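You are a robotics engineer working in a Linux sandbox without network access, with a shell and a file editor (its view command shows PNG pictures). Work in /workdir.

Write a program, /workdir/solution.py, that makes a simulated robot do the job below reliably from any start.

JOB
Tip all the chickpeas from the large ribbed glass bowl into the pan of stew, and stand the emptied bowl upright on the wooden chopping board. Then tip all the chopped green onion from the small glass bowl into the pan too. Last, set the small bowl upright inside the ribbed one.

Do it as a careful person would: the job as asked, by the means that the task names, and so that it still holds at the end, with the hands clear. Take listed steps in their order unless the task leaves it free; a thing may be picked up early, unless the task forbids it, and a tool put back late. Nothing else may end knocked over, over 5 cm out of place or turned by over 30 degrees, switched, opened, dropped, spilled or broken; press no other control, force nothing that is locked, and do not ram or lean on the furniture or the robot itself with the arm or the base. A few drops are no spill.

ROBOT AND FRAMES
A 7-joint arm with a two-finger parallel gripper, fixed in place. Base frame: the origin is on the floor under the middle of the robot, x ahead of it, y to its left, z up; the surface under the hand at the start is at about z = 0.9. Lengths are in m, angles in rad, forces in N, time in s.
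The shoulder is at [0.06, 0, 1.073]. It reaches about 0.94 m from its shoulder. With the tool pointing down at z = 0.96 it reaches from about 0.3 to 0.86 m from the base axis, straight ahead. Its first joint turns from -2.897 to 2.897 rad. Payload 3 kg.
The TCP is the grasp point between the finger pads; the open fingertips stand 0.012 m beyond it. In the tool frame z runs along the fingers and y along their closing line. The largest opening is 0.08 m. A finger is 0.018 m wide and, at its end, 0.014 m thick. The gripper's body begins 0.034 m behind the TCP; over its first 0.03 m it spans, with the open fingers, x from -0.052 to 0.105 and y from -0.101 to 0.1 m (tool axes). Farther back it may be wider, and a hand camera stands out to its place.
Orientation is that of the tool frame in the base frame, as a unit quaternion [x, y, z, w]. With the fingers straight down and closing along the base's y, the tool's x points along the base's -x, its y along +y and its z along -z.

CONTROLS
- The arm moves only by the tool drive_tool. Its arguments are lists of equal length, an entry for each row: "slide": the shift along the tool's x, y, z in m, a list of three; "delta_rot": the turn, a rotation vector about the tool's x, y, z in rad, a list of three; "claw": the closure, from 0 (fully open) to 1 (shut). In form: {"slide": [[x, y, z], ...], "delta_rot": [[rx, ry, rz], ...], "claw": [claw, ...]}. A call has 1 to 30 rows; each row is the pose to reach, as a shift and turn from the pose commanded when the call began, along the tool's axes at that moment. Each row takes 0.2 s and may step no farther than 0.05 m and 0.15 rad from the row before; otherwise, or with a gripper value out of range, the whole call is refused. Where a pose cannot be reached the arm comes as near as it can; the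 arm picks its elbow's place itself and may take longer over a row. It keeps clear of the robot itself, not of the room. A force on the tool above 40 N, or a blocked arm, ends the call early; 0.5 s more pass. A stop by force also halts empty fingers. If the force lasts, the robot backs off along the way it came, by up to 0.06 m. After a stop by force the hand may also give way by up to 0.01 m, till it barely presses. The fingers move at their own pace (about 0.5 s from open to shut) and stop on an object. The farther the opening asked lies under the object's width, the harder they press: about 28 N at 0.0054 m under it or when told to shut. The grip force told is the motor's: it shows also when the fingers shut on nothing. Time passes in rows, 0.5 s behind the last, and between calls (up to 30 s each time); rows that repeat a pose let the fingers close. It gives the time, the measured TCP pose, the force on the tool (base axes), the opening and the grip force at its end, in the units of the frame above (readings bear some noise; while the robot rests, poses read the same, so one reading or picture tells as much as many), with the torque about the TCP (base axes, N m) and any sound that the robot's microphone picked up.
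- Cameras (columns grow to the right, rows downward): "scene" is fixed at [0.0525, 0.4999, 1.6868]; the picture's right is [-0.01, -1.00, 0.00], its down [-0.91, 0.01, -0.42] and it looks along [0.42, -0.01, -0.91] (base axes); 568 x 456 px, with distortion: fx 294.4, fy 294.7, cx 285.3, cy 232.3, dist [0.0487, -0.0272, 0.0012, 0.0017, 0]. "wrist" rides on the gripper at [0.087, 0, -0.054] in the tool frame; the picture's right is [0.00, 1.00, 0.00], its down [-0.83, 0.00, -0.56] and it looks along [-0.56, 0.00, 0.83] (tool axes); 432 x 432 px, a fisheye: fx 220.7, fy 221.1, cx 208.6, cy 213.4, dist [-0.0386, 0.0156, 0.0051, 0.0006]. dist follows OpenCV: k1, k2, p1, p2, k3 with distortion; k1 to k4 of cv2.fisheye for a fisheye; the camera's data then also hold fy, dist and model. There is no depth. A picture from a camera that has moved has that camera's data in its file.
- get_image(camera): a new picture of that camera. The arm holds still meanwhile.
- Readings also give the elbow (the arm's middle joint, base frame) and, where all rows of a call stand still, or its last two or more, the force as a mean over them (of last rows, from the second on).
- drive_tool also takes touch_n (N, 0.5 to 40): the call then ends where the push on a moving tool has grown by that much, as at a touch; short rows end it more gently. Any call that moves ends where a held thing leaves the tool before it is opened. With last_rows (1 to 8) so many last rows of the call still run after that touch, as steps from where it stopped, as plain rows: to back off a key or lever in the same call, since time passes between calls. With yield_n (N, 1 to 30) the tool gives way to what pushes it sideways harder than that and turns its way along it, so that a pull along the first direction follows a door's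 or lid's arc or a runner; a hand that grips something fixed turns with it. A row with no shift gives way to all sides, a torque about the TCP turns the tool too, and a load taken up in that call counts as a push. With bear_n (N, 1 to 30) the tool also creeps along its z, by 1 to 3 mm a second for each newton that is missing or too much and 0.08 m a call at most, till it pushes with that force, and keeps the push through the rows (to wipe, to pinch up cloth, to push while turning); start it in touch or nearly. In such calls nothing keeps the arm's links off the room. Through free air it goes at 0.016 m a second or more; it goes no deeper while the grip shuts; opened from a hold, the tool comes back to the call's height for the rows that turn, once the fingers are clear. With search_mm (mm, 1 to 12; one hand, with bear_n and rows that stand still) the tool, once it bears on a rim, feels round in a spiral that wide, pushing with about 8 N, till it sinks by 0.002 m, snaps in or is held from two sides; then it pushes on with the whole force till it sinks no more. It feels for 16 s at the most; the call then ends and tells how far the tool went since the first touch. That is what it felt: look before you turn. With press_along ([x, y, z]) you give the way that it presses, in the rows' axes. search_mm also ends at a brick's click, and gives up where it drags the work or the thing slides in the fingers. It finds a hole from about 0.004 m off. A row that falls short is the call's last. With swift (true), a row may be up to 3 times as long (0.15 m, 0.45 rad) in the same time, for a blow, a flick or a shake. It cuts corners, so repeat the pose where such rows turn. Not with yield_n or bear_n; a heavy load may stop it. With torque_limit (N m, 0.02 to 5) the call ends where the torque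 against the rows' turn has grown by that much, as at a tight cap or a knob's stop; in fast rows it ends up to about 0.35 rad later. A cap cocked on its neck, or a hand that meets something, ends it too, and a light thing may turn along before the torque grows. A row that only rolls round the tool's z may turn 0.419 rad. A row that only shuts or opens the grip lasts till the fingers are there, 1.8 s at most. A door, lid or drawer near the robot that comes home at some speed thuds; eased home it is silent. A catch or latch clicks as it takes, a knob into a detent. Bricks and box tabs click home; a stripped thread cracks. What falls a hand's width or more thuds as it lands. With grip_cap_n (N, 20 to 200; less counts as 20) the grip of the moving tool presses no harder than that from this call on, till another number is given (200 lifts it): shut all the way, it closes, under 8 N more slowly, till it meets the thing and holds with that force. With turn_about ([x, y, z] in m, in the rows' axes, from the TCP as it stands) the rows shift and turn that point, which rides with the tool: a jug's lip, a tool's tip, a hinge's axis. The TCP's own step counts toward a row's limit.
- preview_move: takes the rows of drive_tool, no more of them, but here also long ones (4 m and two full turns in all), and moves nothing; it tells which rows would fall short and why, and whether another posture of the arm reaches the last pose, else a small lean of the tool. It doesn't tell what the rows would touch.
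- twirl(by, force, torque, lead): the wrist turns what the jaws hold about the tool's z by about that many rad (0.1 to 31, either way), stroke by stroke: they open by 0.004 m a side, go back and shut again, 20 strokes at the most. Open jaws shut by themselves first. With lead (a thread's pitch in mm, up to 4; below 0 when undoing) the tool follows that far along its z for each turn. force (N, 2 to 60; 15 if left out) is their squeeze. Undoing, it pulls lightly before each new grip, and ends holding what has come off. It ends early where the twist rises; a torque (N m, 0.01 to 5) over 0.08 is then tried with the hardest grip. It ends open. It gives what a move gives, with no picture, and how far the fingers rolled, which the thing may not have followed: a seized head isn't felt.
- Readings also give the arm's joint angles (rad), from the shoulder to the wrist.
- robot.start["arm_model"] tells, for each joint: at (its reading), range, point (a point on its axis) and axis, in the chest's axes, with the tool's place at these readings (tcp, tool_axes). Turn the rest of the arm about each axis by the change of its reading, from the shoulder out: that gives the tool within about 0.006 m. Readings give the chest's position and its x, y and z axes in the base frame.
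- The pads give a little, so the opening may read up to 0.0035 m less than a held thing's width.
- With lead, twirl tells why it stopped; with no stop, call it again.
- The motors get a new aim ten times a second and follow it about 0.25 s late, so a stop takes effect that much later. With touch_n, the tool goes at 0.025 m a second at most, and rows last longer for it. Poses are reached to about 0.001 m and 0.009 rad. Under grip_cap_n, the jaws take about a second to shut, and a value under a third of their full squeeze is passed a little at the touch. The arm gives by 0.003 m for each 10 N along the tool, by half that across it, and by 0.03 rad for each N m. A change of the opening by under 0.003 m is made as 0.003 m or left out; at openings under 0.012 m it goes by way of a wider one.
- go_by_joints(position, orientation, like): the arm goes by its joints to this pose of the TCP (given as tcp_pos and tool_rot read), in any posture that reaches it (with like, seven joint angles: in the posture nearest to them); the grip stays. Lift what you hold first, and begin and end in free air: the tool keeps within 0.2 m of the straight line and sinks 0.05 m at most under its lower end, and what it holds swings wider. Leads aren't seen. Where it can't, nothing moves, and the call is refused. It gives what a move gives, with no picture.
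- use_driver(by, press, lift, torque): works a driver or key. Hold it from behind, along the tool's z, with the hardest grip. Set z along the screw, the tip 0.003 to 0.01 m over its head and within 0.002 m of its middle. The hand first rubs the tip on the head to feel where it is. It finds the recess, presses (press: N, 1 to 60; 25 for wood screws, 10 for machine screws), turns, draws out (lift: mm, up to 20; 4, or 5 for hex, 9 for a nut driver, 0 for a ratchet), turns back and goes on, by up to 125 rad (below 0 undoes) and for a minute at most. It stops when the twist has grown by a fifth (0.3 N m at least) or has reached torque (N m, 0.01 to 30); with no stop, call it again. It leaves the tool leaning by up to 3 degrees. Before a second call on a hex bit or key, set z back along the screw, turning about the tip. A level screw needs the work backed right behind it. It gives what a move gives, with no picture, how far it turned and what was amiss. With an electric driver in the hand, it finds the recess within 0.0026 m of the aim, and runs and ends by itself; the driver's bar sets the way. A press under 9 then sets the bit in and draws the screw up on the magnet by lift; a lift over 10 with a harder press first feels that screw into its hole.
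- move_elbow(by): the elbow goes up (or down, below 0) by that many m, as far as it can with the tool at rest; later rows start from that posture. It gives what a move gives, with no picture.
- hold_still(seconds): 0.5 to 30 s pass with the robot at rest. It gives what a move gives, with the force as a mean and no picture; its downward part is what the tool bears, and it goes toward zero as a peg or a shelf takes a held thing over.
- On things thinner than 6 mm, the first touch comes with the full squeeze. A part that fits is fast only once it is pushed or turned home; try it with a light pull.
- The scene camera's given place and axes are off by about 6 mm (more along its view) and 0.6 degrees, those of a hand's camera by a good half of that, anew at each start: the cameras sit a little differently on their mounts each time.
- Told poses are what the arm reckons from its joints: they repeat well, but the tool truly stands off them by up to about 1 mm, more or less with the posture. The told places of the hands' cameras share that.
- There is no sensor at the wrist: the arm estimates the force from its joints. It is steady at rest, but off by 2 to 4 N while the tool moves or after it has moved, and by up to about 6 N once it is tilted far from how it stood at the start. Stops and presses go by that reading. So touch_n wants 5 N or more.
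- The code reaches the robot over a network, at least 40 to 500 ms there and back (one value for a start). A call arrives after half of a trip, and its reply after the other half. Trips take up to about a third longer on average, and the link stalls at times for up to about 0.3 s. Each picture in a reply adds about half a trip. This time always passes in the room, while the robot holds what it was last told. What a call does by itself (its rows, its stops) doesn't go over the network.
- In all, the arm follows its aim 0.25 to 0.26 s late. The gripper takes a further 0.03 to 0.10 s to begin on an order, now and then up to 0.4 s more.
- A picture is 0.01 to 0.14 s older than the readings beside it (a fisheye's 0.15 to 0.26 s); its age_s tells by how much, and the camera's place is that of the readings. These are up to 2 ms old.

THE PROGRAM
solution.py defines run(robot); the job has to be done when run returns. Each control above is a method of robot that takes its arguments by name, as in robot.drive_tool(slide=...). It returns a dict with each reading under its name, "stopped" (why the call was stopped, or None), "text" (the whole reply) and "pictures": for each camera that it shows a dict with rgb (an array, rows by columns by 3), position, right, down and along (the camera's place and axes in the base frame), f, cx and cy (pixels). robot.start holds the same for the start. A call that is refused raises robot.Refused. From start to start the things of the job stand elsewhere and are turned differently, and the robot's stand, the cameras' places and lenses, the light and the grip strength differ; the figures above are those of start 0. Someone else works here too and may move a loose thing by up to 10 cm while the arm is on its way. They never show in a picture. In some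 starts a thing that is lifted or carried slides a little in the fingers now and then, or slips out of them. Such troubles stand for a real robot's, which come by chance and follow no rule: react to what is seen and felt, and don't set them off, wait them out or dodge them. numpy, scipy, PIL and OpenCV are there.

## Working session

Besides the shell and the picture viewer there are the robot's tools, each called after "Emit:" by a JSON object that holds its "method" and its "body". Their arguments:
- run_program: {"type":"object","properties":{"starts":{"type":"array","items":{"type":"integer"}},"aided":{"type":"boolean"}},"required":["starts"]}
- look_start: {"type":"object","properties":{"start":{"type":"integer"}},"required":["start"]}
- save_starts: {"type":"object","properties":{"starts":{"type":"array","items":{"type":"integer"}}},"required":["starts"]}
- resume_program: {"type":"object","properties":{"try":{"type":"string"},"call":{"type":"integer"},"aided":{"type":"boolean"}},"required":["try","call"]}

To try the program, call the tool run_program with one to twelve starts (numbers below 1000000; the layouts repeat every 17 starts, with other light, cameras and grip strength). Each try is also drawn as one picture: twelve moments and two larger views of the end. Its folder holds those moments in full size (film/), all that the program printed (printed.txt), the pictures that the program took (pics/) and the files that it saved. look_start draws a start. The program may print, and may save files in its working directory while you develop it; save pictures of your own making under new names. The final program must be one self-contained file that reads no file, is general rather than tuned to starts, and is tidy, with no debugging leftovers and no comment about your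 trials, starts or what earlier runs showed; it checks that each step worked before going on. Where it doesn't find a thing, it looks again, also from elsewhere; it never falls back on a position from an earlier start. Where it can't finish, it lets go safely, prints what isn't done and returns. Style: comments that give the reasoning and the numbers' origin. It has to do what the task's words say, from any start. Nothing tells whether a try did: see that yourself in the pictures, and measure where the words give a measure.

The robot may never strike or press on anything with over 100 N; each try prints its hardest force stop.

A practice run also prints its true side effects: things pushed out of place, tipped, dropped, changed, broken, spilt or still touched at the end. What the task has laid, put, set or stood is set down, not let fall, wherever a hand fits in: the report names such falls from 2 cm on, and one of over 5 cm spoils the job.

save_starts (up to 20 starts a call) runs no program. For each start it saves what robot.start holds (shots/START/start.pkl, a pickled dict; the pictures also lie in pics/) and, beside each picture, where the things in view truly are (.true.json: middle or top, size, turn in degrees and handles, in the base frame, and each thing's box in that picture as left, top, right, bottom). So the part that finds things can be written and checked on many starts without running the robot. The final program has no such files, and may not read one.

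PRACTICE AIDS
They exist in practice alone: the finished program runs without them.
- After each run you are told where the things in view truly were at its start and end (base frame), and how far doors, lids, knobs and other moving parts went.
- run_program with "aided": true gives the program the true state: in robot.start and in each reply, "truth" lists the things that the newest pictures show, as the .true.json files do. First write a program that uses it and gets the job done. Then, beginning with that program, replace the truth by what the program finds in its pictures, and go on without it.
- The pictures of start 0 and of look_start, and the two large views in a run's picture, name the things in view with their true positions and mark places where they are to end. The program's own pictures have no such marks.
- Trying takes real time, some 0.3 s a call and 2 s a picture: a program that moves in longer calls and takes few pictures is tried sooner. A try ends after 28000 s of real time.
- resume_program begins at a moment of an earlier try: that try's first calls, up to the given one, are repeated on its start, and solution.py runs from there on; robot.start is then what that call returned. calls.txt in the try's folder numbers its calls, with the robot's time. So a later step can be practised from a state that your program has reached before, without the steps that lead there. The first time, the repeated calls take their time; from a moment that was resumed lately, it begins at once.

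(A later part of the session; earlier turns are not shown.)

View /workdir/pics/m_scene2.png

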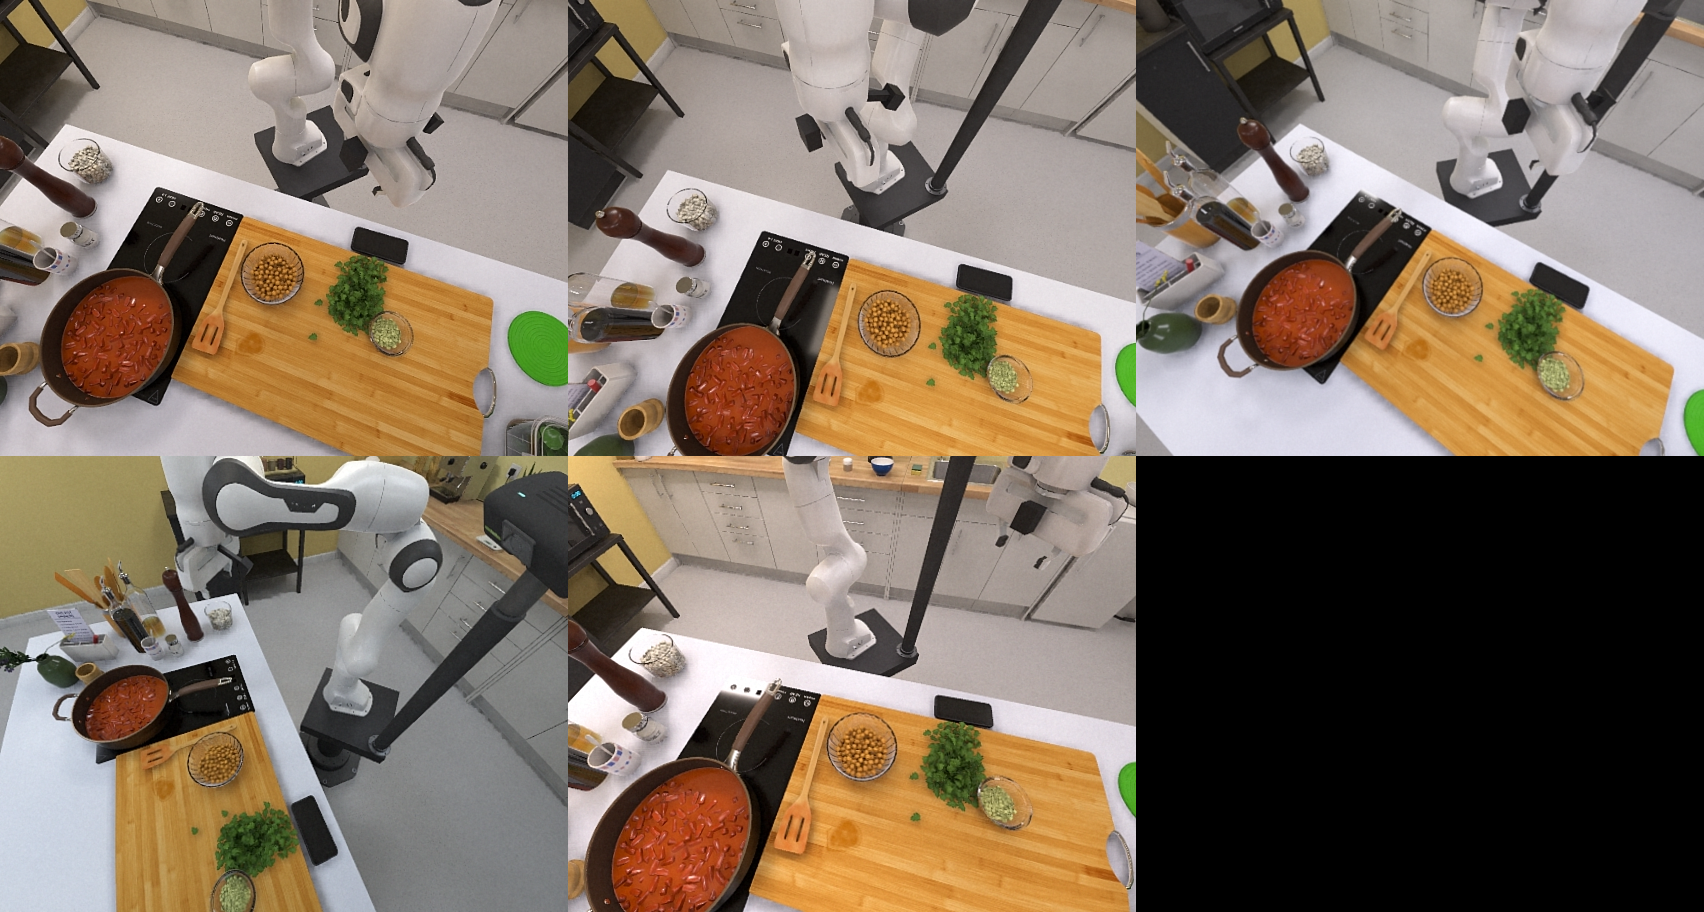

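View /workdir/pics/m_wrist0.png

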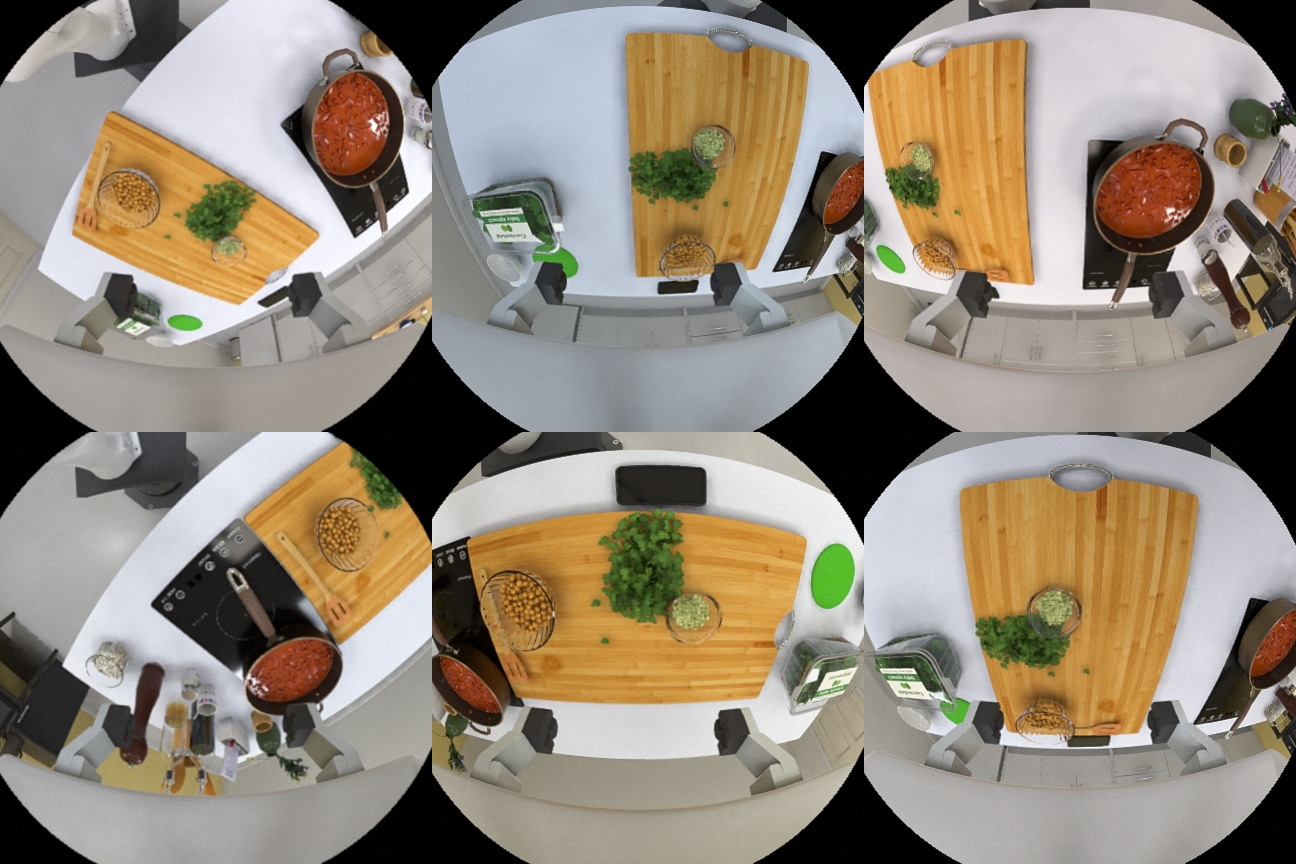

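```bash
mkdir -p /workdir/dev && cd /workdir && cat > dev/base.py <<'EOF'
import numpy as np, pickle, cv2, time
from scipy.spatial.transform import Rotation as Rot

def unit(v):
    v=np.asarray(v,float); return v/np.linalg.norm(v)
def rotv(v): return Rot.from_rotvec(v).as_matrix()
def Rz(a): return rotv([0,0,a])
DOWN=np.diag([-1.,1,-1])
class Arm:
    def __init__(s,robot):
        s.r=robot; s.last=robot.start; s.claw=0.; s.n=0
    @property
    def p(s): return np.array(s.last['tcp_pos'])
    @property
    def R(s): return Rot.from_quat(s.last['tool_rot']).as_matrix()
    def path(s,poses,claw=None,**kw):
        if claw is not None: s.claw=claw
        for i in range(0,len(poses),30):
            p0,R0=s.p,s.R
            ch=poses[i:i+30]
            s.last=s.r.drive_tool(slide=[(R0.T@(p-p0)).tolist() for p,R in ch],delta_rot=[Rot.from_matrix(R0.T@R).as_rotvec().tolist() for p,R in ch],claw=[s.claw]*len(ch),**kw)
            if s.last['stopped']: print('stopped',s.last['stopped']); break
        return s.last
    def move(s,p,R=None,v=.035,w=.11,**kw):
        p=np.asarray(p,float); R=s.R if R is None else R
        p0,R0=s.p,s.R
        rv=Rot.from_matrix(R0.T@R).as_rotvec()
        n=int(max(1,np.ceil(np.linalg.norm(p-p0)/v),np.ceil(np.linalg.norm(rv)/w)))
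        return s.path([(p0+(p-p0)*k/n,R0@rotv(rv*k/n)) for k in range(1,n+1)],**kw)
    def grip(s,claw,n=1,**kw):
        s.claw=claw
        s.last=s.r.drive_tool(slide=[[0,0,0]]*n,delta_rot=[[0,0,0]]*n,claw=[claw]*n,**kw)
        return s.last
    def snap(s,cam='wrist',name=None):
        r=s.r.get_image(camera=cam)
        pickle.dump(dict(r),open(f'{name or "snap%02d"%s.n}.pkl','wb')); s.n+=1
        return r
    def show(s,tag=''):
        l=s.last
        print(tag,{k:l.get(k) for k in ['time_s','tcp_pos','force','moment','opening','finger_force','joint angles','stopped']})
def truth(r,name):
    t=r['truth']
    if isinstance(t,dict): t=t.get('things',t)
    for x in t:
        if x['name']==name: return x
EOF
cat > dev/e1.py <<'EOF'
def run(robot):
    a=Arm(robot)
    print(type(robot.start['truth']), robot.start['truth'])
    print([m for m in dir(robot) if not m.startswith('_')])
    B=np.array([.5,.102,1.003]); S=np.array([.534,.418,.969])
    r=a.move([.5,.102,1.2],DOWN); print(r.keys(), r['text'], r['pictures'].keys())
    # camera straight above the bowl
    def cam_pose(cpos,target,yaw):
        al=unit(np.array(target)-cpos); right=Rz(yaw)@np.array([0,1.,0]); right=unit(right-al*(right@al)); dn=np.cross(al,right)
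        Cc=np.array([[0,1,0],[-.83,0,-.56],[-.56,0,.83]]).T; Cc=Cc/np.linalg.norm(Cc,axis=0)
        R=np.c_[right,dn,al]@Cc.T
        return cpos-R@np.array([.087,0,-.054]),R
    for C in (B,S):
        a.move(C+[.087,0,.15],DOWN); a.snap()
        a.move(C+[.04,0,.06],DOWN); a.snap()
        a.move(C+[.0,0,.04],DOWN); a.snap()
        a.move(C+[.0,0,.14],DOWN)
    a.move([.36,.102,1.15],DOWN@rotv([0,-.3,0])); a.show()
    R=rotv([0,-.6,0])@DOWN
    a.move([.36,.102,1.12],R);a.snap()
    a.show()
    print(robot.preview_move(slide=[[0,0,.8]],delta_rot=[[0,0,0]],claw=[0]))
    a.move([.40,.102,1.15],DOWN)
    a.move([.66,-.2,1.25],DOWN);a.snap()
    a.move([.74,-.2,1.12],DOWN);a.snap()
    a.snap('scene')
EOF
cat dev/base.py dev/e1.py > solution.py
```

```text
(no output)
```

Emit:
{"method": "run_program", "body": {"starts": [4], "aided": true}}

```text
start 4: the program ran to its end; ended at 27 s after 25 calls; force stops 0; side effects: none; picture: runs/002_start4/film.png
truly, at the start (base frame, m): ribbed glass bowl middle [0.5, 0.102, 0.963], turned -80.0 degrees; saute pan middle [0.67, -0.195, 0.966], turned 169.0 degrees; bamboo chopping board middle [0.578, 0.325, 0.911], turned -90.0 degrees; small glass bowl middle [0.534, 0.418, 0.946], turned -90.0 degrees; chickpea bowl top [0.5, 0.102, 0.928], turned -80.0 degrees; phone middle [0.298, 0.358, 0.905], turned -88.0 degrees
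truly, at the end (base frame, m): ribbed glass bowl middle [0.5, 0.102, 0.963], turned -80.0 degrees; saute pan middle [0.67, -0.195, 0.966], turned 169.0 degrees; bamboo chopping board middle [0.578, 0.325, 0.911], turned -90.0 degrees; small glass bowl middle [0.534, 0.418, 0.946], turned -90.0 degrees; chickpea bowl top [0.5, 0.102, 0.928], turned -80.0 degrees; slotted wooden spatula middle [0.574, -0.006, 0.929], turned 3.0 degrees; lid middle [0.568, -0.442, 0.986], turned 150.0 degrees; wooden mortar middle [0.89, -0.418, 0.931], turned -90.0 degrees; patterned cup middle [0.653, -0.46, 0.942], turned -90.0 degrees; teaspoon middle [0.642, -0.474, 0.962], turned -129.0 degrees; balsamic vinegar bottle stopper middle [0.695, -0.526, 1.193], turned -90.0 degrees; balsamic vinegar bottle middle [0.697, -0.526, 1.041], turned -90.0 degrees; salt jar middle [0.568, -0.442, 0.945], turned 150.0 degrees; marker cap middle [0.836, -0.518, 1.002], turned 165.0 degrees; silk flower bunch middle [0.965, -0.423, 1.044], turned -75.0 degrees; green vase middle [0.988, -0.455, 0.966], turned -90.0 degrees
truly, parts that move: hob power key slides from 0 (shut) to 2 (open) mm: -0 at the start, -0 to -0 on the way, -0 at the end; rear zone key slides from 0 (shut) to 2 (open) mm: -0 at the start, -0 to -0 on the way, -0 at the end; front zone key slides from 0 (shut) to 2 (open) mm: -0 at the start, -0 to -0 on the way, -0 at the end; minus key slides from 0 (shut) to 2 (open) mm: -0 at the start, -0 to -0 on the way, -0 at the end; pepper mill head turns from 0 (shut) to 360 (open) degrees: -0 at the start, -0 to -0 on the way, -0 at the end
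ment': [-0.05, 0.15, 0.07], 'opening': 0.08, 'finger_force': 0.0, 'joint angles': [0.59, -0.997, -0.15, 2.735, -0.298, 1.145, 0.579], 'stopped': None}
 {'time_s': 18.4, 'tcp_pos': [0.3597, 0.1022, 1.1195], 'force': [-0.2, -1.4, 0.3], 'moment': [0.02, 0.07, 0.08], 'opening': 0.08, 'finger_force': 0.1, 'joint angles': [0.492, -1.169, -0.08, 3.004, -0.454, 0.796, 0.681], 'stopped': None}
{'stopped': None, 'text': 'would fall short: row 1 (row 1: joint 1, 2 at its end (1 is at the shoulder); short by 0.077 m and 0.0 rad; no clear posture reaches the last pose from here)', 'would fall short': 'row 1 (row 1: joint 1, 2 at its end (1 is at the shoulder); short by 0.077 m and 0.0 rad; no clear posture reaches the last pose from here)', 'truth': [{'name': 'ribbed glass bowl', 'centre': [0.5, 0.102, 0.963], 'size': [0.159, 0.157, 0.081], 'yaw': -80.0, 'tilt': 0, 'foot_top_z': [0.922, 1.003]}, {'name': 'saute pan', 'centre': [0.67, -0.195, 0.966], 'size': [0.582, 0.296, 0.123], 'yaw': 169.0, 'tilt': 0, 'foot_top_z': [0.904, 1.027], 'handles': [[0.5, -0.16, 1.005]]}, {'name': 'bamboo chopping board', 'centre': [0.578, 0.325, 0.911], 'size': [0.751, 0.457, 0.022], 'yaw': -90.0, 'tilt': 0, 'foot_top_z': [0.9, 0.922]}, {'name': 'small glass bowl', 'centre': [0.534, 0.418, 0.946], 'size': [0.105, 0.103, 0.047], 'yaw': -90.0, 'tilt': 0, 'foot_top_z': [0.922, 0.969]}, {'name': 'chickpea bowl', 'top': [0.5, 0.102, 0.928], 'size': [0.061, 0.061], 'yaw': -80.0}, {'name': 'hob power key', 'centre': [0.382, -0.086, 0.904], 'handles': [[0.382, -0.086, 0.906]], 'moves': 'slides', 'axis': [0.0, 0.0, -1.0], 'now': -0.0, 'shut_open': [0.0, 0.002]}, {'name': 'rear zone key', 'centre': [0.382, -0.132, 0.904], 'handles': [[0.382, -0.132, 0.906]], 'moves': 'slides', 'axis': [0.0, 0.0, -1.0], 'now': -0.0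, 'shut_open': [0.0, 0.002]}, {'name': 'slotted wooden spatula', 'centre': [0.574, -0.006, 0.929], 'size': [0.303, 0.066, 0.015], 'yaw': 3.0, 'tilt': 1, 'foot_top_z': [0.921, 0.937]}, {'name': 'phone', 'centre': [0.298, 0.358, 0.905], 'size': [0.158, 0.076, 0.01], 'yaw': -88.0, 'tilt': 0, 'foot_top_z': [0.9, 0.91]}, {'name': 'front zone key', 'centre': [0.382, -0.178, 0.904], 'handles': [[0.382, -0.178, 0.906]], 'moves': 'slides', 'axis': [0.0, 0.0, -1.0], 'now': -0.0, 'shut_open': [0.0, 0.002]}, {'name': 'minus key', 'centre': [0.382, -0.278, 0.904], 'handles': [[0.382, -0.278, 0.906]], 'moves': 'slides', 'axis': [0.0, 0.0, -1.0], 'now': -0.0, 'shut_open': [0.0, 0.002]}], 'pictures': {}}
```

```bash
cd /workdir; ls -R runs/002_start4 | head -60; cat runs/002_start4/calls.txt | cut -c1-150; grep -n -A14 "dict_keys" runs/002_start4/printed.txt | cut -c1-400; sed -n 2p runs/002_start4/printed.txt
cat > dev/mont.py <<'EOF'
import sys,pickle,numpy as np,cv2
from PIL import Image
def mont(ims,cols,out,scale=1):
    h=max(i.shape[0] for i in ims); w=max(i.shape[1] for i in ims)
    rows=-(-len(ims)//cols); a=np.zeros((rows*h,cols*w,3),np.uint8)
    for k,i in enumerate(ims):
        if i.ndim==2: i=np.dstack([i]*3)
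        a[k//cols*h:k//cols*h+i.shape[0],k%cols*w:k%cols*w+i.shape[1]]=i
    if scale!=1: a=cv2.resize(a,None,fx=scale,fy=scale,interpolation=cv2.INTER_CUBIC if scale>1 else cv2.INTER_AREA)
    Image.fromarray(a).save(out)
if __name__=='__main__':
    out,cols,scale=sys.argv[1],int(sys.argv[2]),float(sys.argv[3])
    mont([np.array(Image.open(f).convert('RGB')) for f in sys.argv[4:]],cols,out,scale)
EOF
python3 dev/mont.py pics/a.png 3 1.3 $(ls runs/002_start4/pics/*wrist.png | tail -9)
```

```text
runs/002_start4:
calls.txt
film
film.png
pics
printed.txt
snap00.pkl
snap01.pkl
snap02.pkl
snap03.pkl
snap04.pkl
snap05.pkl
snap06.pkl
snap07.pkl
snap08.pkl
snap09.pkl
solution.py

runs/002_start4/film:
00_0s.png
01_6s.png
02_6s.png
03_11s.png
04_11s.png
05_17s.png
06_17s.png
07_25s.png
08_25s.png
09_27s.png
10_27s.png
11_27s.png

runs/002_start4/pics:
000_scene.json
000_scene.png
000_wrist.json
000_wrist.png
003_wrist.json
003_wrist.png
005_wrist.json
005_wrist.png
008_wrist.json
008_wrist.png
011_wrist.json
011_wrist.png
014_wrist.json
014_wrist.png
016_wrist.json
016_wrist.png
021_wrist.json
021_wrist.png
026_wrist.json
026_wrist.png
028_wrist.json
028_wrist.png
029_scene.json
029_scene.png
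1 2.0 s drive_tool
2 3.2 s drive_tool
3 3.3 s get_image
4 4.5 s drive_tool
5 4.6 s get_image
6 5.7 s drive_tool
7 5.8 s get_image
8 7.0 s drive_tool
9 9.6 s drive_tool
10 9.7 s get_image
11 11.0 s drive_tool
12 11.1 s get_image
13 12.2 s drive_tool
14 12.2 s get_image
15 13.7 s drive_tool
16 17.2 s drive_tool
17 18.4 s drive_tool
18 18.5 s get_image
19 18.6 s preview_move
20 21.2 s drive_tool
21 24.9 s drive_tool
22 25.1 s get_image
23 26.9 s drive_tool
24 27.0 s get_image
25 27.1 s get_image
3:dict_keys(['stopped', 'text', 'time_s', 'tcp_pos', 'tool_rot', 'force', 'moment', 'opening', 'finger_force', 'joint angles', 'elbow', "joints allow a turn about the tool's z of", 'chest position', 'chest axes', 'truth', 'pictures']) time_s: 2.0
4-tcp_pos: [0.4999, 0.1016, 1.1996]
5-tool_rot: [0.0, 1.0, 0.002, 0.0]
6-force: [1.4, -0.5, 0.6]
7-moment: [0.05, 0.18, 0.0]
8-opening: 0.08
9-finger_force: 0.0
10-joint angles: [0.483, -0.354, -0.218, 2.105, -0.073, 1.382, 0.291]
11-elbow: [0.038, -0.032, 1.3968]
12-joints allow a turn about the tool's z of: [1.92, -4.887]
13-chest position: [-0.0001, 0.0001, 1.0728]
14:chest axes: [[1.0, 0.0, 0.0], [0.0, 1.0, 0.0], [0.0, 0.0, 1.0]] dict_keys([])
15- {'time_s': 17.2, 'tcp_pos': [0.3588, 0.1032, 1.1517], 'force': [0.8, -1.2, 0.1], 'moment': [-0.05, 0.15, 0.07], 'opening': 0.08, 'finger_force': 0.0, 'joint angles': [0.59, -0.997, -0.15, 2.735, -0.298, 1.145, 0.579], 'stopped': None}
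16- {'time_s': 18.4, 'tcp_pos': [0.3597, 0.1022, 1.1195], 'force': [-0.2, -1.4, 0.3], 'moment': [0.02, 0.07, 0.08], 'opening': 0.08, 'finger_force': 0.1, 'joint angles': [0.492, -1.169, -0.08, 3.004, -0.454, 0.796, 0.681], 'stopped': None}
17-{'stopped': None, 'text': 'would fall short: row 1 (row 1: joint 1, 2 at its end (1 is at the shoulder); short by 0.077 m and 0.0 rad; no clear posture reaches the last pose from here)', 'would fall short': 'row 1 (row 1: joint 1, 2 at its end (1 is at the shoulder); short by 0.077 m and 0.0 rad; no clear posture reaches the last pose from here)', 'truth': [{'name': 'ribbed glass bowl', 'centre
['Refused', 'start']
```

View /workdir/pics/a.png

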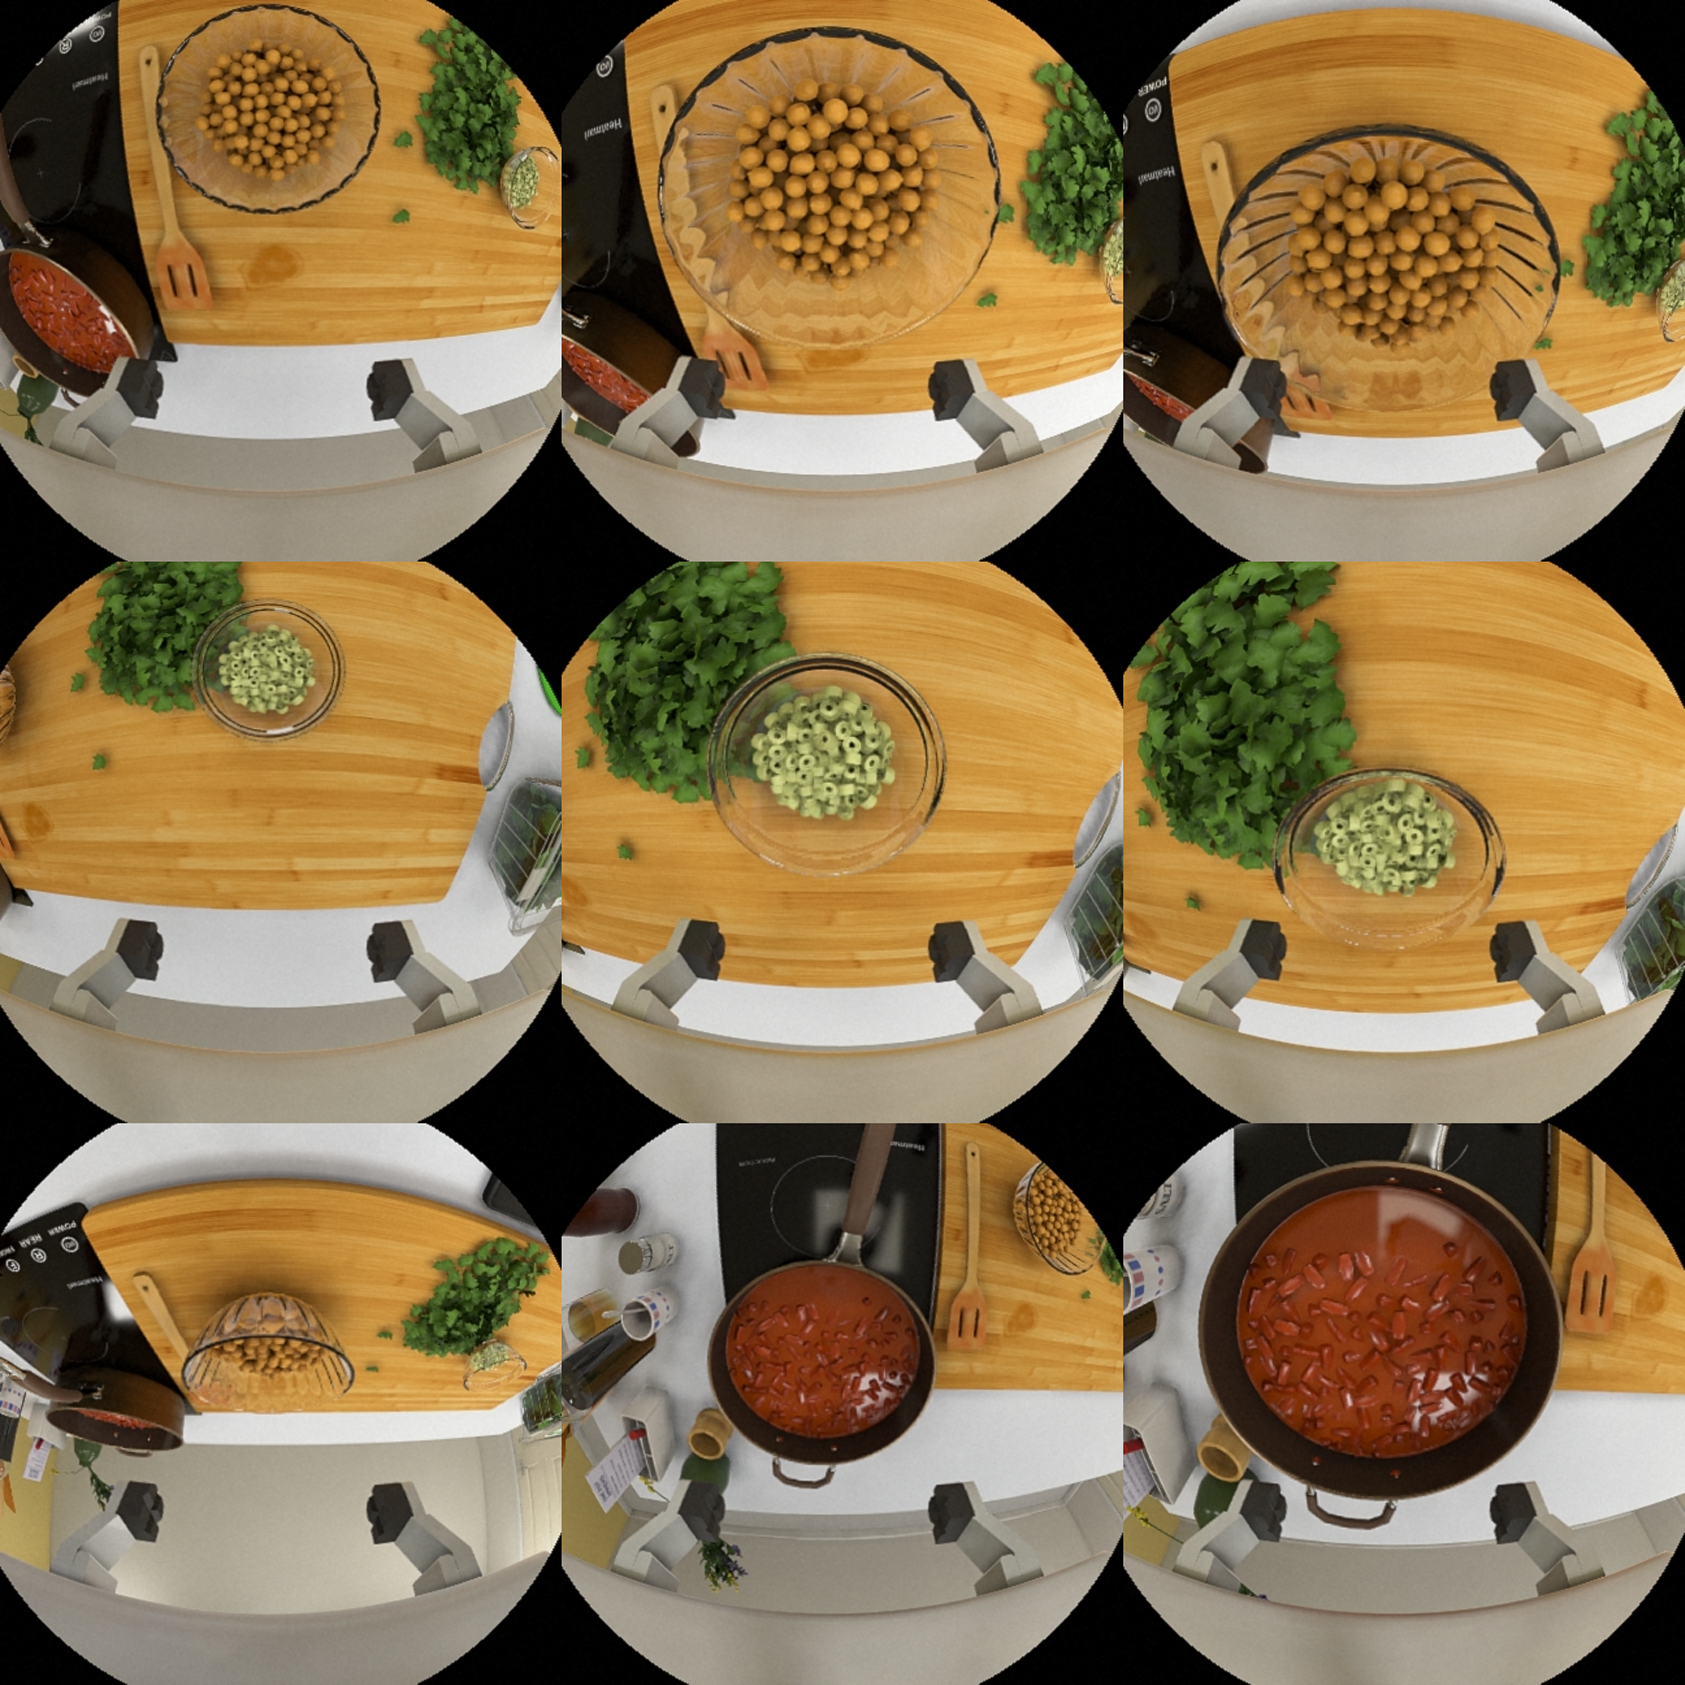

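```bash
cd /workdir && cat >> dev/base.py <<'EOF'
def cam_pose(cpos,target,right):
    cpos=np.array(cpos,float)
    al=unit(np.array(target)-cpos); right=np.array(right,float); right=unit(right-al*(right@al)); dn=np.cross(al,right)
    Cc=np.array([[0,1,0],[-.83,0,-.56],[-.56,0,.83]]).T; Cc=Cc/np.linalg.norm(Cc,axis=0)
    R=np.c_[right,dn,al]@Cc.T
    return cpos-R@np.array([.087,0,-.054]),R
EOF
cat > dev/e2.py <<'EOF'
def run(robot):
    a=Arm(robot)
    B=np.array([.81,-.121,.98]); S=np.array([.493,-.095,.96])
    p,R=cam_pose([.62,-.04,1.0],B,[.4,1,0])
    a.move(p+[0,0,.1],R); a.move(p,R); a.show(); a.snap(); a.snap('scene')
    a.move(p+[0,0,.15],R)
    a.move([.55,0,1.2],DOWN)
    p,R=cam_pose([.493,.06,.98],S,[1,0,0])
    a.move(p+[0,0,.1],R); a.move(p,R); a.show(); a.snap(); a.snap('scene')
    a.move(p+[0,0,.15],R)
    a.move([.55,0,1.2],DOWN)
    p,R=cam_pose([.55,.15,1.0],[.594,.462,.97],[-1,0,0])
    a.move(p+[0,0,.1],R); a.move(p,R); a.show(); a.snap(); a.snap('scene')
    a.move(p+[0,0,.15],R)
EOF
cat dev/base.py dev/e2.py > solution.py
```

```text
(no output)
```

Emit:
{"method": "run_program", "body": {"starts": [1]}}

```text
start 1: the program ran to its end; ended at 31 s after 17 calls; force stops 0; side effects: none; picture: runs/003_start1/film.png
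truly, at the start (base frame, m): ribbed glass bowl middle [0.81, -0.121, 0.963], turned 11.0 degrees; saute pan middle [0.68, 0.445, 0.966], turned -11.0 degrees; bamboo chopping board middle [0.585, -0.048, 0.911], turned 1.0 degrees; small glass bowl middle [0.493, -0.095, 0.946], turned 1.0 degrees
truly, at the end (base frame, m): ribbed glass bowl middle [0.81, -0.121, 0.963], turned 11.0 degrees; saute pan middle [0.68, 0.445, 0.966], turned -11.0 degrees; bamboo chopping board middle [0.585, -0.048, 0.911], turned 1.0 degrees; small glass bowl middle [0.493, -0.095, 0.946], turned 1.0 degrees
truly, parts that move: hob power key slides from 0 (shut) to 2 (open) mm: -0 at the start, -0 to -0 on the way, -0 at the end; rear zone key slides from 0 (shut) to 2 (open) mm: -0 at the start, -0 to -0 on the way, -0 at the end
 {'time_s': 4.3, 'tcp_pos': [0.7092, -0.0785, 1.033], 'force': [-1.0, -1.6, -0.3], 'moment': [0.11, -0.19, 0.05], 'opening': 0.0801, 'finger_force': 0.1, 'joint angles': [-0.354, 0.204, 0.159, 2.08, -1.662, 0.178, 1.763], 'stopped': None}
 {'time_s': 15.3, 'tcp_pos': [0.493, -0.0384, 1.0101], 'force': [0.1, 0.0, 2.1], 'moment': [0.24, -0.23, -0.14], 'opening': 0.0801, 'finger_force': 0.0, 'joint angles': [-1.016, -0.379, 1.182, 2.503, -0.595, 0.997, 2.07], 'stopped': None}
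 {'time_s': 27.9, 'tcp_pos': [0.5618, 0.2463, 1.0321], 'force': [-0.5, 0.7, 3.3], 'moment': [-0.39, 0.22, -0.13], 'opening': 0.0801, 'finger_force': 0.1, 'joint angles': [0.161, -0.002, 0.134, 2.307, 1.227, 0.84, -2.028], 'stopped': None}
```

```bash
cd /workdir && cat > dev/cam.py <<'EOF'
import numpy as np, cv2, pickle
def project(c,P):
    P=np.asarray(P,float)
    Q=(P-c['position'])@np.array([c['right'],c['down'],c['along']]).T
    x,y,z=Q[...,0],Q[...,1],Q[...,2]; k=c['dist']
    if c['model']=='fisheye':
        r=np.hypot(x,y)+1e-12; t=np.arctan2(r,z); t2=t*t
        s=t*(1+t2*(k[0]+t2*(k[1]+t2*(k[2]+t2*k[3]))))/r
        u,v=x*s,y*s
    else:
        x,y=x/z,y/z; r2=x*x+y*y; s=1+r2*(k[0]+r2*(k[1]+r2*k[4]))
        u=x*s+2*k[2]*x*y+k[3]*(r2+2*x*x); v=y*s+k[2]*(r2+2*y*y)+2*k[3]*x*y
    return np.stack([c['f']*u+c['cx'],c['fy']*v+c['cy']],-1)
def plane(c,o,ex,ey,xs,ys):
    P=np.asarray(o)+xs[None,:,None]*np.asarray(ex)+ys[:,None,None]*np.asarray(ey)
    uv=project(c,P).astype(np.float32)
    return cv2.remap(c['rgb'],uv[...,0],uv[...,1],cv2.INTER_CUBIC)
def load(f,cam='wrist'):
    d=pickle.load(open(f,'rb')); return d['pictures'][cam]
EOF
python3 - <<'EOF'
import sys; sys.path.insert(0,'dev')
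from cam import *; from mont import mont
ims=[]
for f,C,half in (('snap00',[.81,-.121],.1),('snap02',[.493,-.095],.07),('snap04',[.594,.462],.2)):
    c=load(f'runs/003_start1/{f}.pkl'); print(c['position'])
    d=np.r_[np.array(C)-c['position'][:2],0]; d/=np.linalg.norm(d); ex=np.cross(d,[0,0,1])
    xs=np.linspace(-half,half,1000); st=xs[1]-xs[0]; ys=.9+np.arange(550)[::-1]*st
    im=plane(c,[*C,0],ex,[0,0,1],xs,ys)
    for z in np.arange(.9,1.1,.01):
        r=int(549-(z-.9)/st); cv2.line(im,(0,r),(30,r),(255,0,0),1); cv2.putText(im,'%.2f'%z,(32,r+4),0,.4,(255,0,0))
    for x in np.arange(-half,half,.01):
        cc=int((x+half)/st); cv2.line(im,(cc,530),(cc,549),(255,0,0) if abs(x)>1e-3 else (0,0,255),1)
    ims.append(im)
mont(ims,1,'pics/a.png')
EOF
python3 dev/mont.py pics/b.png 3 1 $(ls runs/003_start1/pics/*scene.png | tail -3)
```

```text
[ 0.621  -0.0425  1.    ]
[0.4915 0.0571 0.9799]
[0.5485 0.1518 0.9985]
```

View /workdir/pics/a.png

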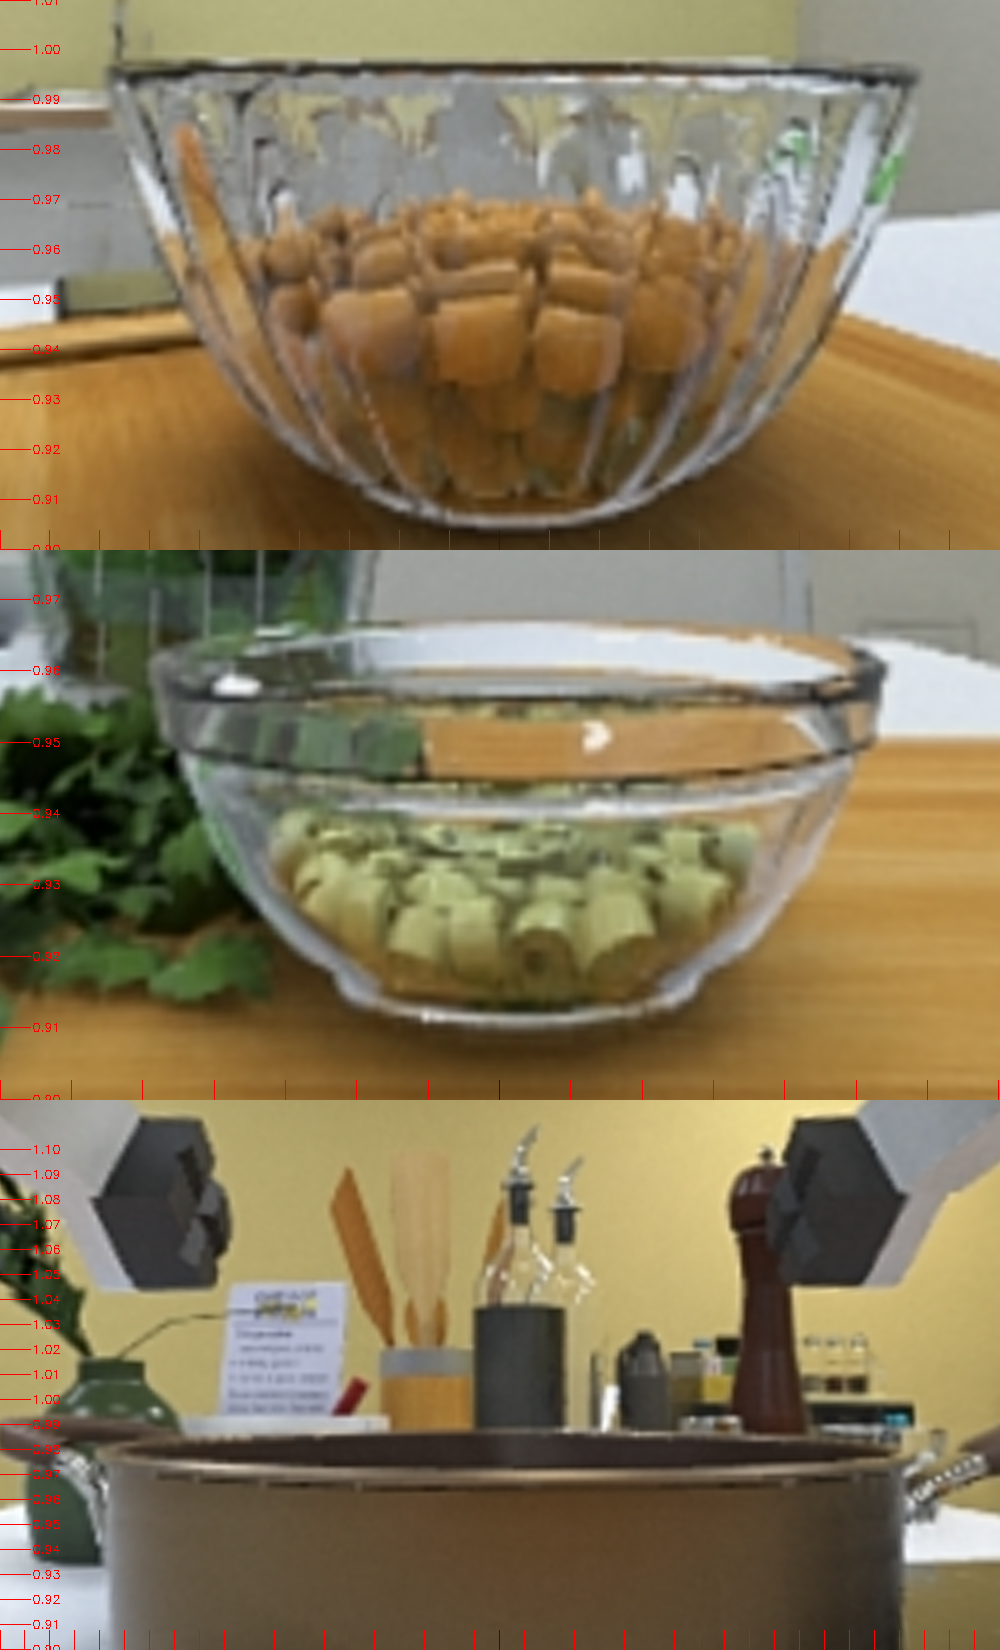

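View /workdir/pics/b.png

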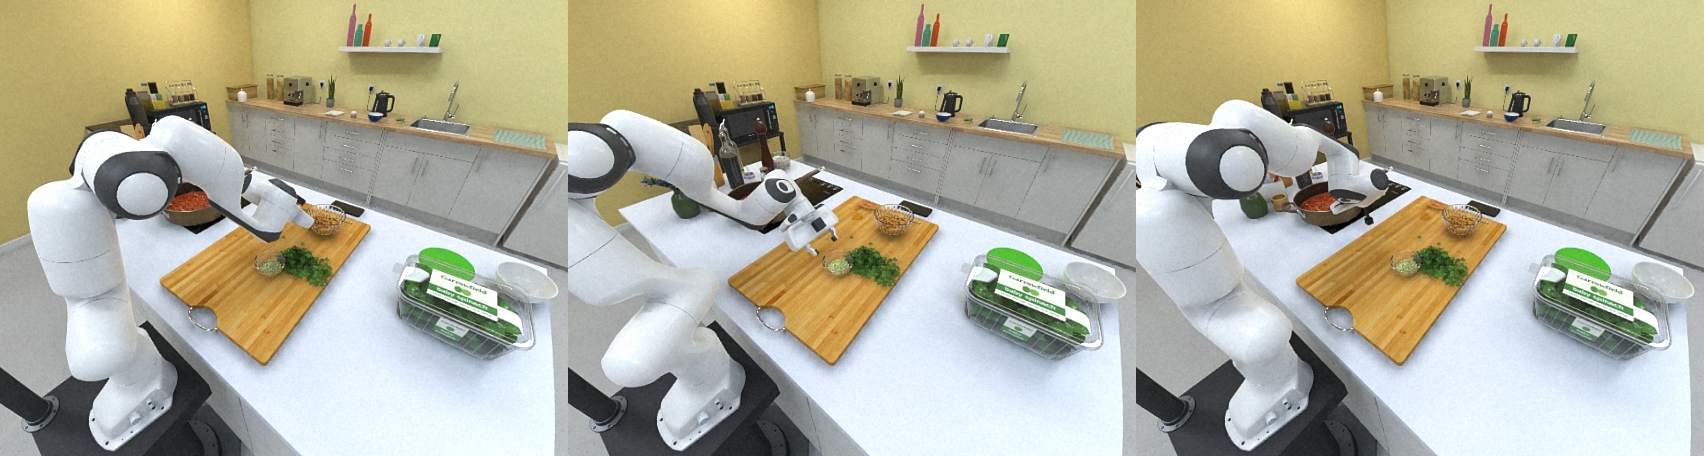

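```bash
cd /workdir && cat >> dev/base.py <<'EOF'
def rim_pose(C,az,alpha,r,dz,flip):
    n=np.array([np.cos(az),np.sin(az),0]); up=np.array([0,0,1.])
    z=-np.cos(alpha)*up-np.sin(alpha)*n
    y=flip*(np.cos(alpha)*n-np.sin(alpha)*up)
    return np.array(C)+r*n+dz*up, np.c_[np.cross(y,z),y,z]
def tr(a,name,tag=''):
    a.last=a.r.hold_still(seconds=.5)
    r=a.snap(); t=truth(r,name)
    if t is None:
        r=a.snap('scene'); t=truth(r,name)
    print(tag,t and (t['centre'],t['tilt'],t['yaw'],t['foot_top_z']),'F',a.last['force'],'M',a.last['moment'],a.last['opening'],a.last['finger_force'],a.last['joint angles'])
EOF
cat > dev/e3.py <<'EOF'
def run(robot):
    a=Arm(robot)
    N='ribbed glass bowl'
    B=np.array([.5,.102,1.003]); P=np.array([.756,-.212,1.01])
    al=np.radians(17)
    p,R=rim_pose(B,-np.pi/2,al,.0725,-.016,-1)
    print(R)
    a.move(p-R[:,2]*.12,R,claw=.6); tr(a,N,'above')
    a.move(p,R,v=.02); tr(a,N,'at')
    a.grip(1.); tr(a,N,'gripped')
    a.move(p+[0,0,.02],R,v=.005); tr(a,N,'lift 2')
    a.move(p+[0,0,.13],R,v=.015); tr(a,N,'lift')
    off=p-B
    a.move(P+[0,0,.1]+off,R,v=.025); tr(a,N,'over')
    lipb=np.array([0,.079,0])
    def pose(th):
        Q=rotv([-np.radians(th),0,0])
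        lip=P+[0,np.interp(th,[0,45,130],[.079,-.02,-.02]),np.interp(th,[0,30,60,130],[.1,.06,.01,0.01])]
        return lip+Q@(off-lipb),Q@R
    t0=0
    for t1 in (30,50,65,80,95,110):
        a.path([pose(t) for t in np.linspace(t0,t1,11)[1:]]); t0=t1
        tr(a,N,t1)
    a.snap('scene')
    a.path([pose(t) for t in np.linspace(110,0,25)[1:]]); tr(a,N,'back')
    a.move(p+[0,0,.13],R); a.move(p+[0,0,.01],R); a.move(p-[0,0,.005],R,v=.003,touch_n=6); tr(a,N,'down')
    a.grip(.6); tr(a,N,'open')
    a.move(p-R[:,2]*.12,R);  tr(a,N,'up')
EOF
cat dev/base.py dev/e3.py > solution.py
```

```text
(no output)
```

Emit:
{"method": "run_program", "body": {"starts": [4], "aided": true}}

```text
start 4: the program crashed; ended at 24 s after 22 calls; force stops 0; side effects: chickpea bowl is still touched; picture: runs/004_start4/film.png
truly, at the start (base frame, m): ribbed glass bowl middle [0.5, 0.102, 0.963], turned -80.0 degrees; saute pan middle [0.67, -0.195, 0.966], turned 169.0 degrees; bamboo chopping board middle [0.578, 0.325, 0.911], turned -90.0 degrees; small glass bowl middle [0.534, 0.418, 0.946], turned -90.0 degrees; chickpea bowl top [0.5, 0.102, 0.928], turned -80.0 degrees; phone middle [0.298, 0.358, 0.905], turned -88.0 degrees
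truly, at the end (base frame, m): ribbed glass bowl middle [0.751, -0.211, 1.069], turned -81.0 degrees; saute pan middle [0.67, -0.195, 0.966], turned 169.0 degrees; bamboo chopping board middle [0.578, 0.325, 0.911], turned -90.0 degrees; small glass bowl middle [0.534, 0.418, 0.946], turned -90.0 degrees; patterned cup middle [0.653, -0.46, 0.942], turned -90.0 degrees; teaspoon middle [0.642, -0.474, 0.962], turned -129.0 degrees; wooden mortar middle [0.89, -0.418, 0.931], turned -90.0 degrees; lid middle [0.568, -0.442, 0.986], turned 150.0 degrees; balsamic vinegar bottle middle [0.697, -0.526, 1.041], turned -90.0 degrees; balsamic vinegar bottle stopper middle [0.695, -0.526, 1.193], turned -90.0 degrees; marker cap middle [0.836, -0.518, 1.002], turned 165.0 degrees; salt jar middle [0.568, -0.442, 0.945], turned 150.0 degrees; silk flower bunch middle [0.965, -0.423, 1.044], turned -75.0 degrees; green vase middle [0.988, -0.455, 0.966], turned -90.0 degrees; white recipe caddy middle [0.888, -0.547, 0.947], turned 165.0 degrees; recipe booklet middle [0.893, -0.572, 1.007], turned 165.0 degrees
truly, parts that move: hob power key slides from 0 (shut) to 2 (open) mm: -0 at the start, -0 to -0 on the way, -0 at the end; rear zone key slides from 0 (shut) to 2 (open) mm: -0 at the start, -0 to -0 on the way, -0 at the end; front zone key slides from 0 (shut) to 2 (open) mm: -0 at the start, -0 to -0 on the way, -0 at the end; minus key slides from 0 (shut) to 2 (open) mm: -0 at the start, -0 to -0 on the way, -0 at the end; plus key slides from 0 (shut) to 2 (open) mm: -0 at the start, -0 to -0 on the way, -0 at the end
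[[-1.00000000e+00 -5.85567779e-17 -1.79026036e-17]
 [-6.12323400e-17  9.56304756e-01  2.92371705e-01]
 [ 0.00000000e+00  2.92371705e-01 -9.56304756e-01]]
above ([0.5, 0.102, 0.963], 0, -80.0, [0.922, 1.003]) F [1.8, -0.5, 0.0] M [-0.22, 0.42, 0.04] 0.0319 0.1 [0.452, -0.389, -0.525, 2.361, 0.117, 1.134, -0.087]
at ([0.5, 0.102, 0.963], 0, -80.0, [0.922, 1.003]) F [1.0, -1.4, 0.2] M [-0.12, 0.13, 0.06] 0.0319 0.0 [0.511, -0.22, -0.531, 2.531, 0.257, 0.824, -0.19]
gripped ([0.5, 0.101, 0.963], 0, -80.0, [0.922, 1.003]) F [2.0, 0.4, 1.5] M [0.16, 0.15, -0.04] 0.0037 42.0 [0.515, -0.218, -0.534, 2.529, 0.267, 0.827, -0.197]
lift 2 ([0.5, 0.101, 0.979], 2, -80.0, [0.936, 1.022]) F [0.5, 0.3, -5.7] M [-0.62, 0.1, 0.04] 0.0037 42.1 [0.496, -0.262, -0.51, 2.519, 0.211, 0.859, -0.143]
lift ([0.499, 0.101, 1.091], 1, -80.0, [1.049, 1.133]) F [0.3, 0.6, -6.5] M [-0.65, 0.1, -0.01] 0.0037 41.7 [0.483, -0.401, -0.476, 2.344, 0.129, 1.152, -0.016]
over ([0.752, -0.209, 1.069], 2, -80.0, [1.026, 1.112]) F [0.6, 0.0, -6.2] M [-0.66, 0.15, 0.2] 0.0037 42.6 [-0.326, 1.042, -0.564, 0.422, 0.749, 1.869, -0.483]
30 ([0.751, -0.211, 1.069], 2, -81.0, [1.026, 1.112]) F [-0.2, 0.1, -6.1] M [-0.64, 0.07, 0.11] 0.0037 41.8 [-0.328, 1.012, -0.497, 0.471, 0.681, 1.841, -0.489]
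Traceback (most recent call last):
  File "solution.py", line 84, in run
    a.path([pose(t) for t in np.linspace(t0,t1,11)[1:]]); t0=t1
    ~~~~~~^^^^^^^^^^^^^^^^^^^^^^^^^^^^^^^^^^^^^^^^^^^^^^
  File "solution.py", line 21, in path
    s.last=s.r.drive_tool(slide=[(R0.T@(p-p0)).tolist() for p,R in ch],delta_rot=[Rot.from_matrix(R0.T@R).as_rotvec().tolist() for p,R in ch],claw=[s.claw]*len(ch),**kw)
           ~~~~~~~~~~~~~~^^^^^^^^^^^^^^^^^^^^^^^^^^^^^^^^^^^^^^^^^^^^^^^^^^^^^^^^^^^^^^^^^^^^^^^^^^^^^^^^^^^^^^^^^^^^^^^^^^^^^^^^^^^^^^^^^^^^^^^^^^^^^^^^^^^^^^^^^^^^^^^^
Refused: row 1 steps farther than a row can; nothing moved
```

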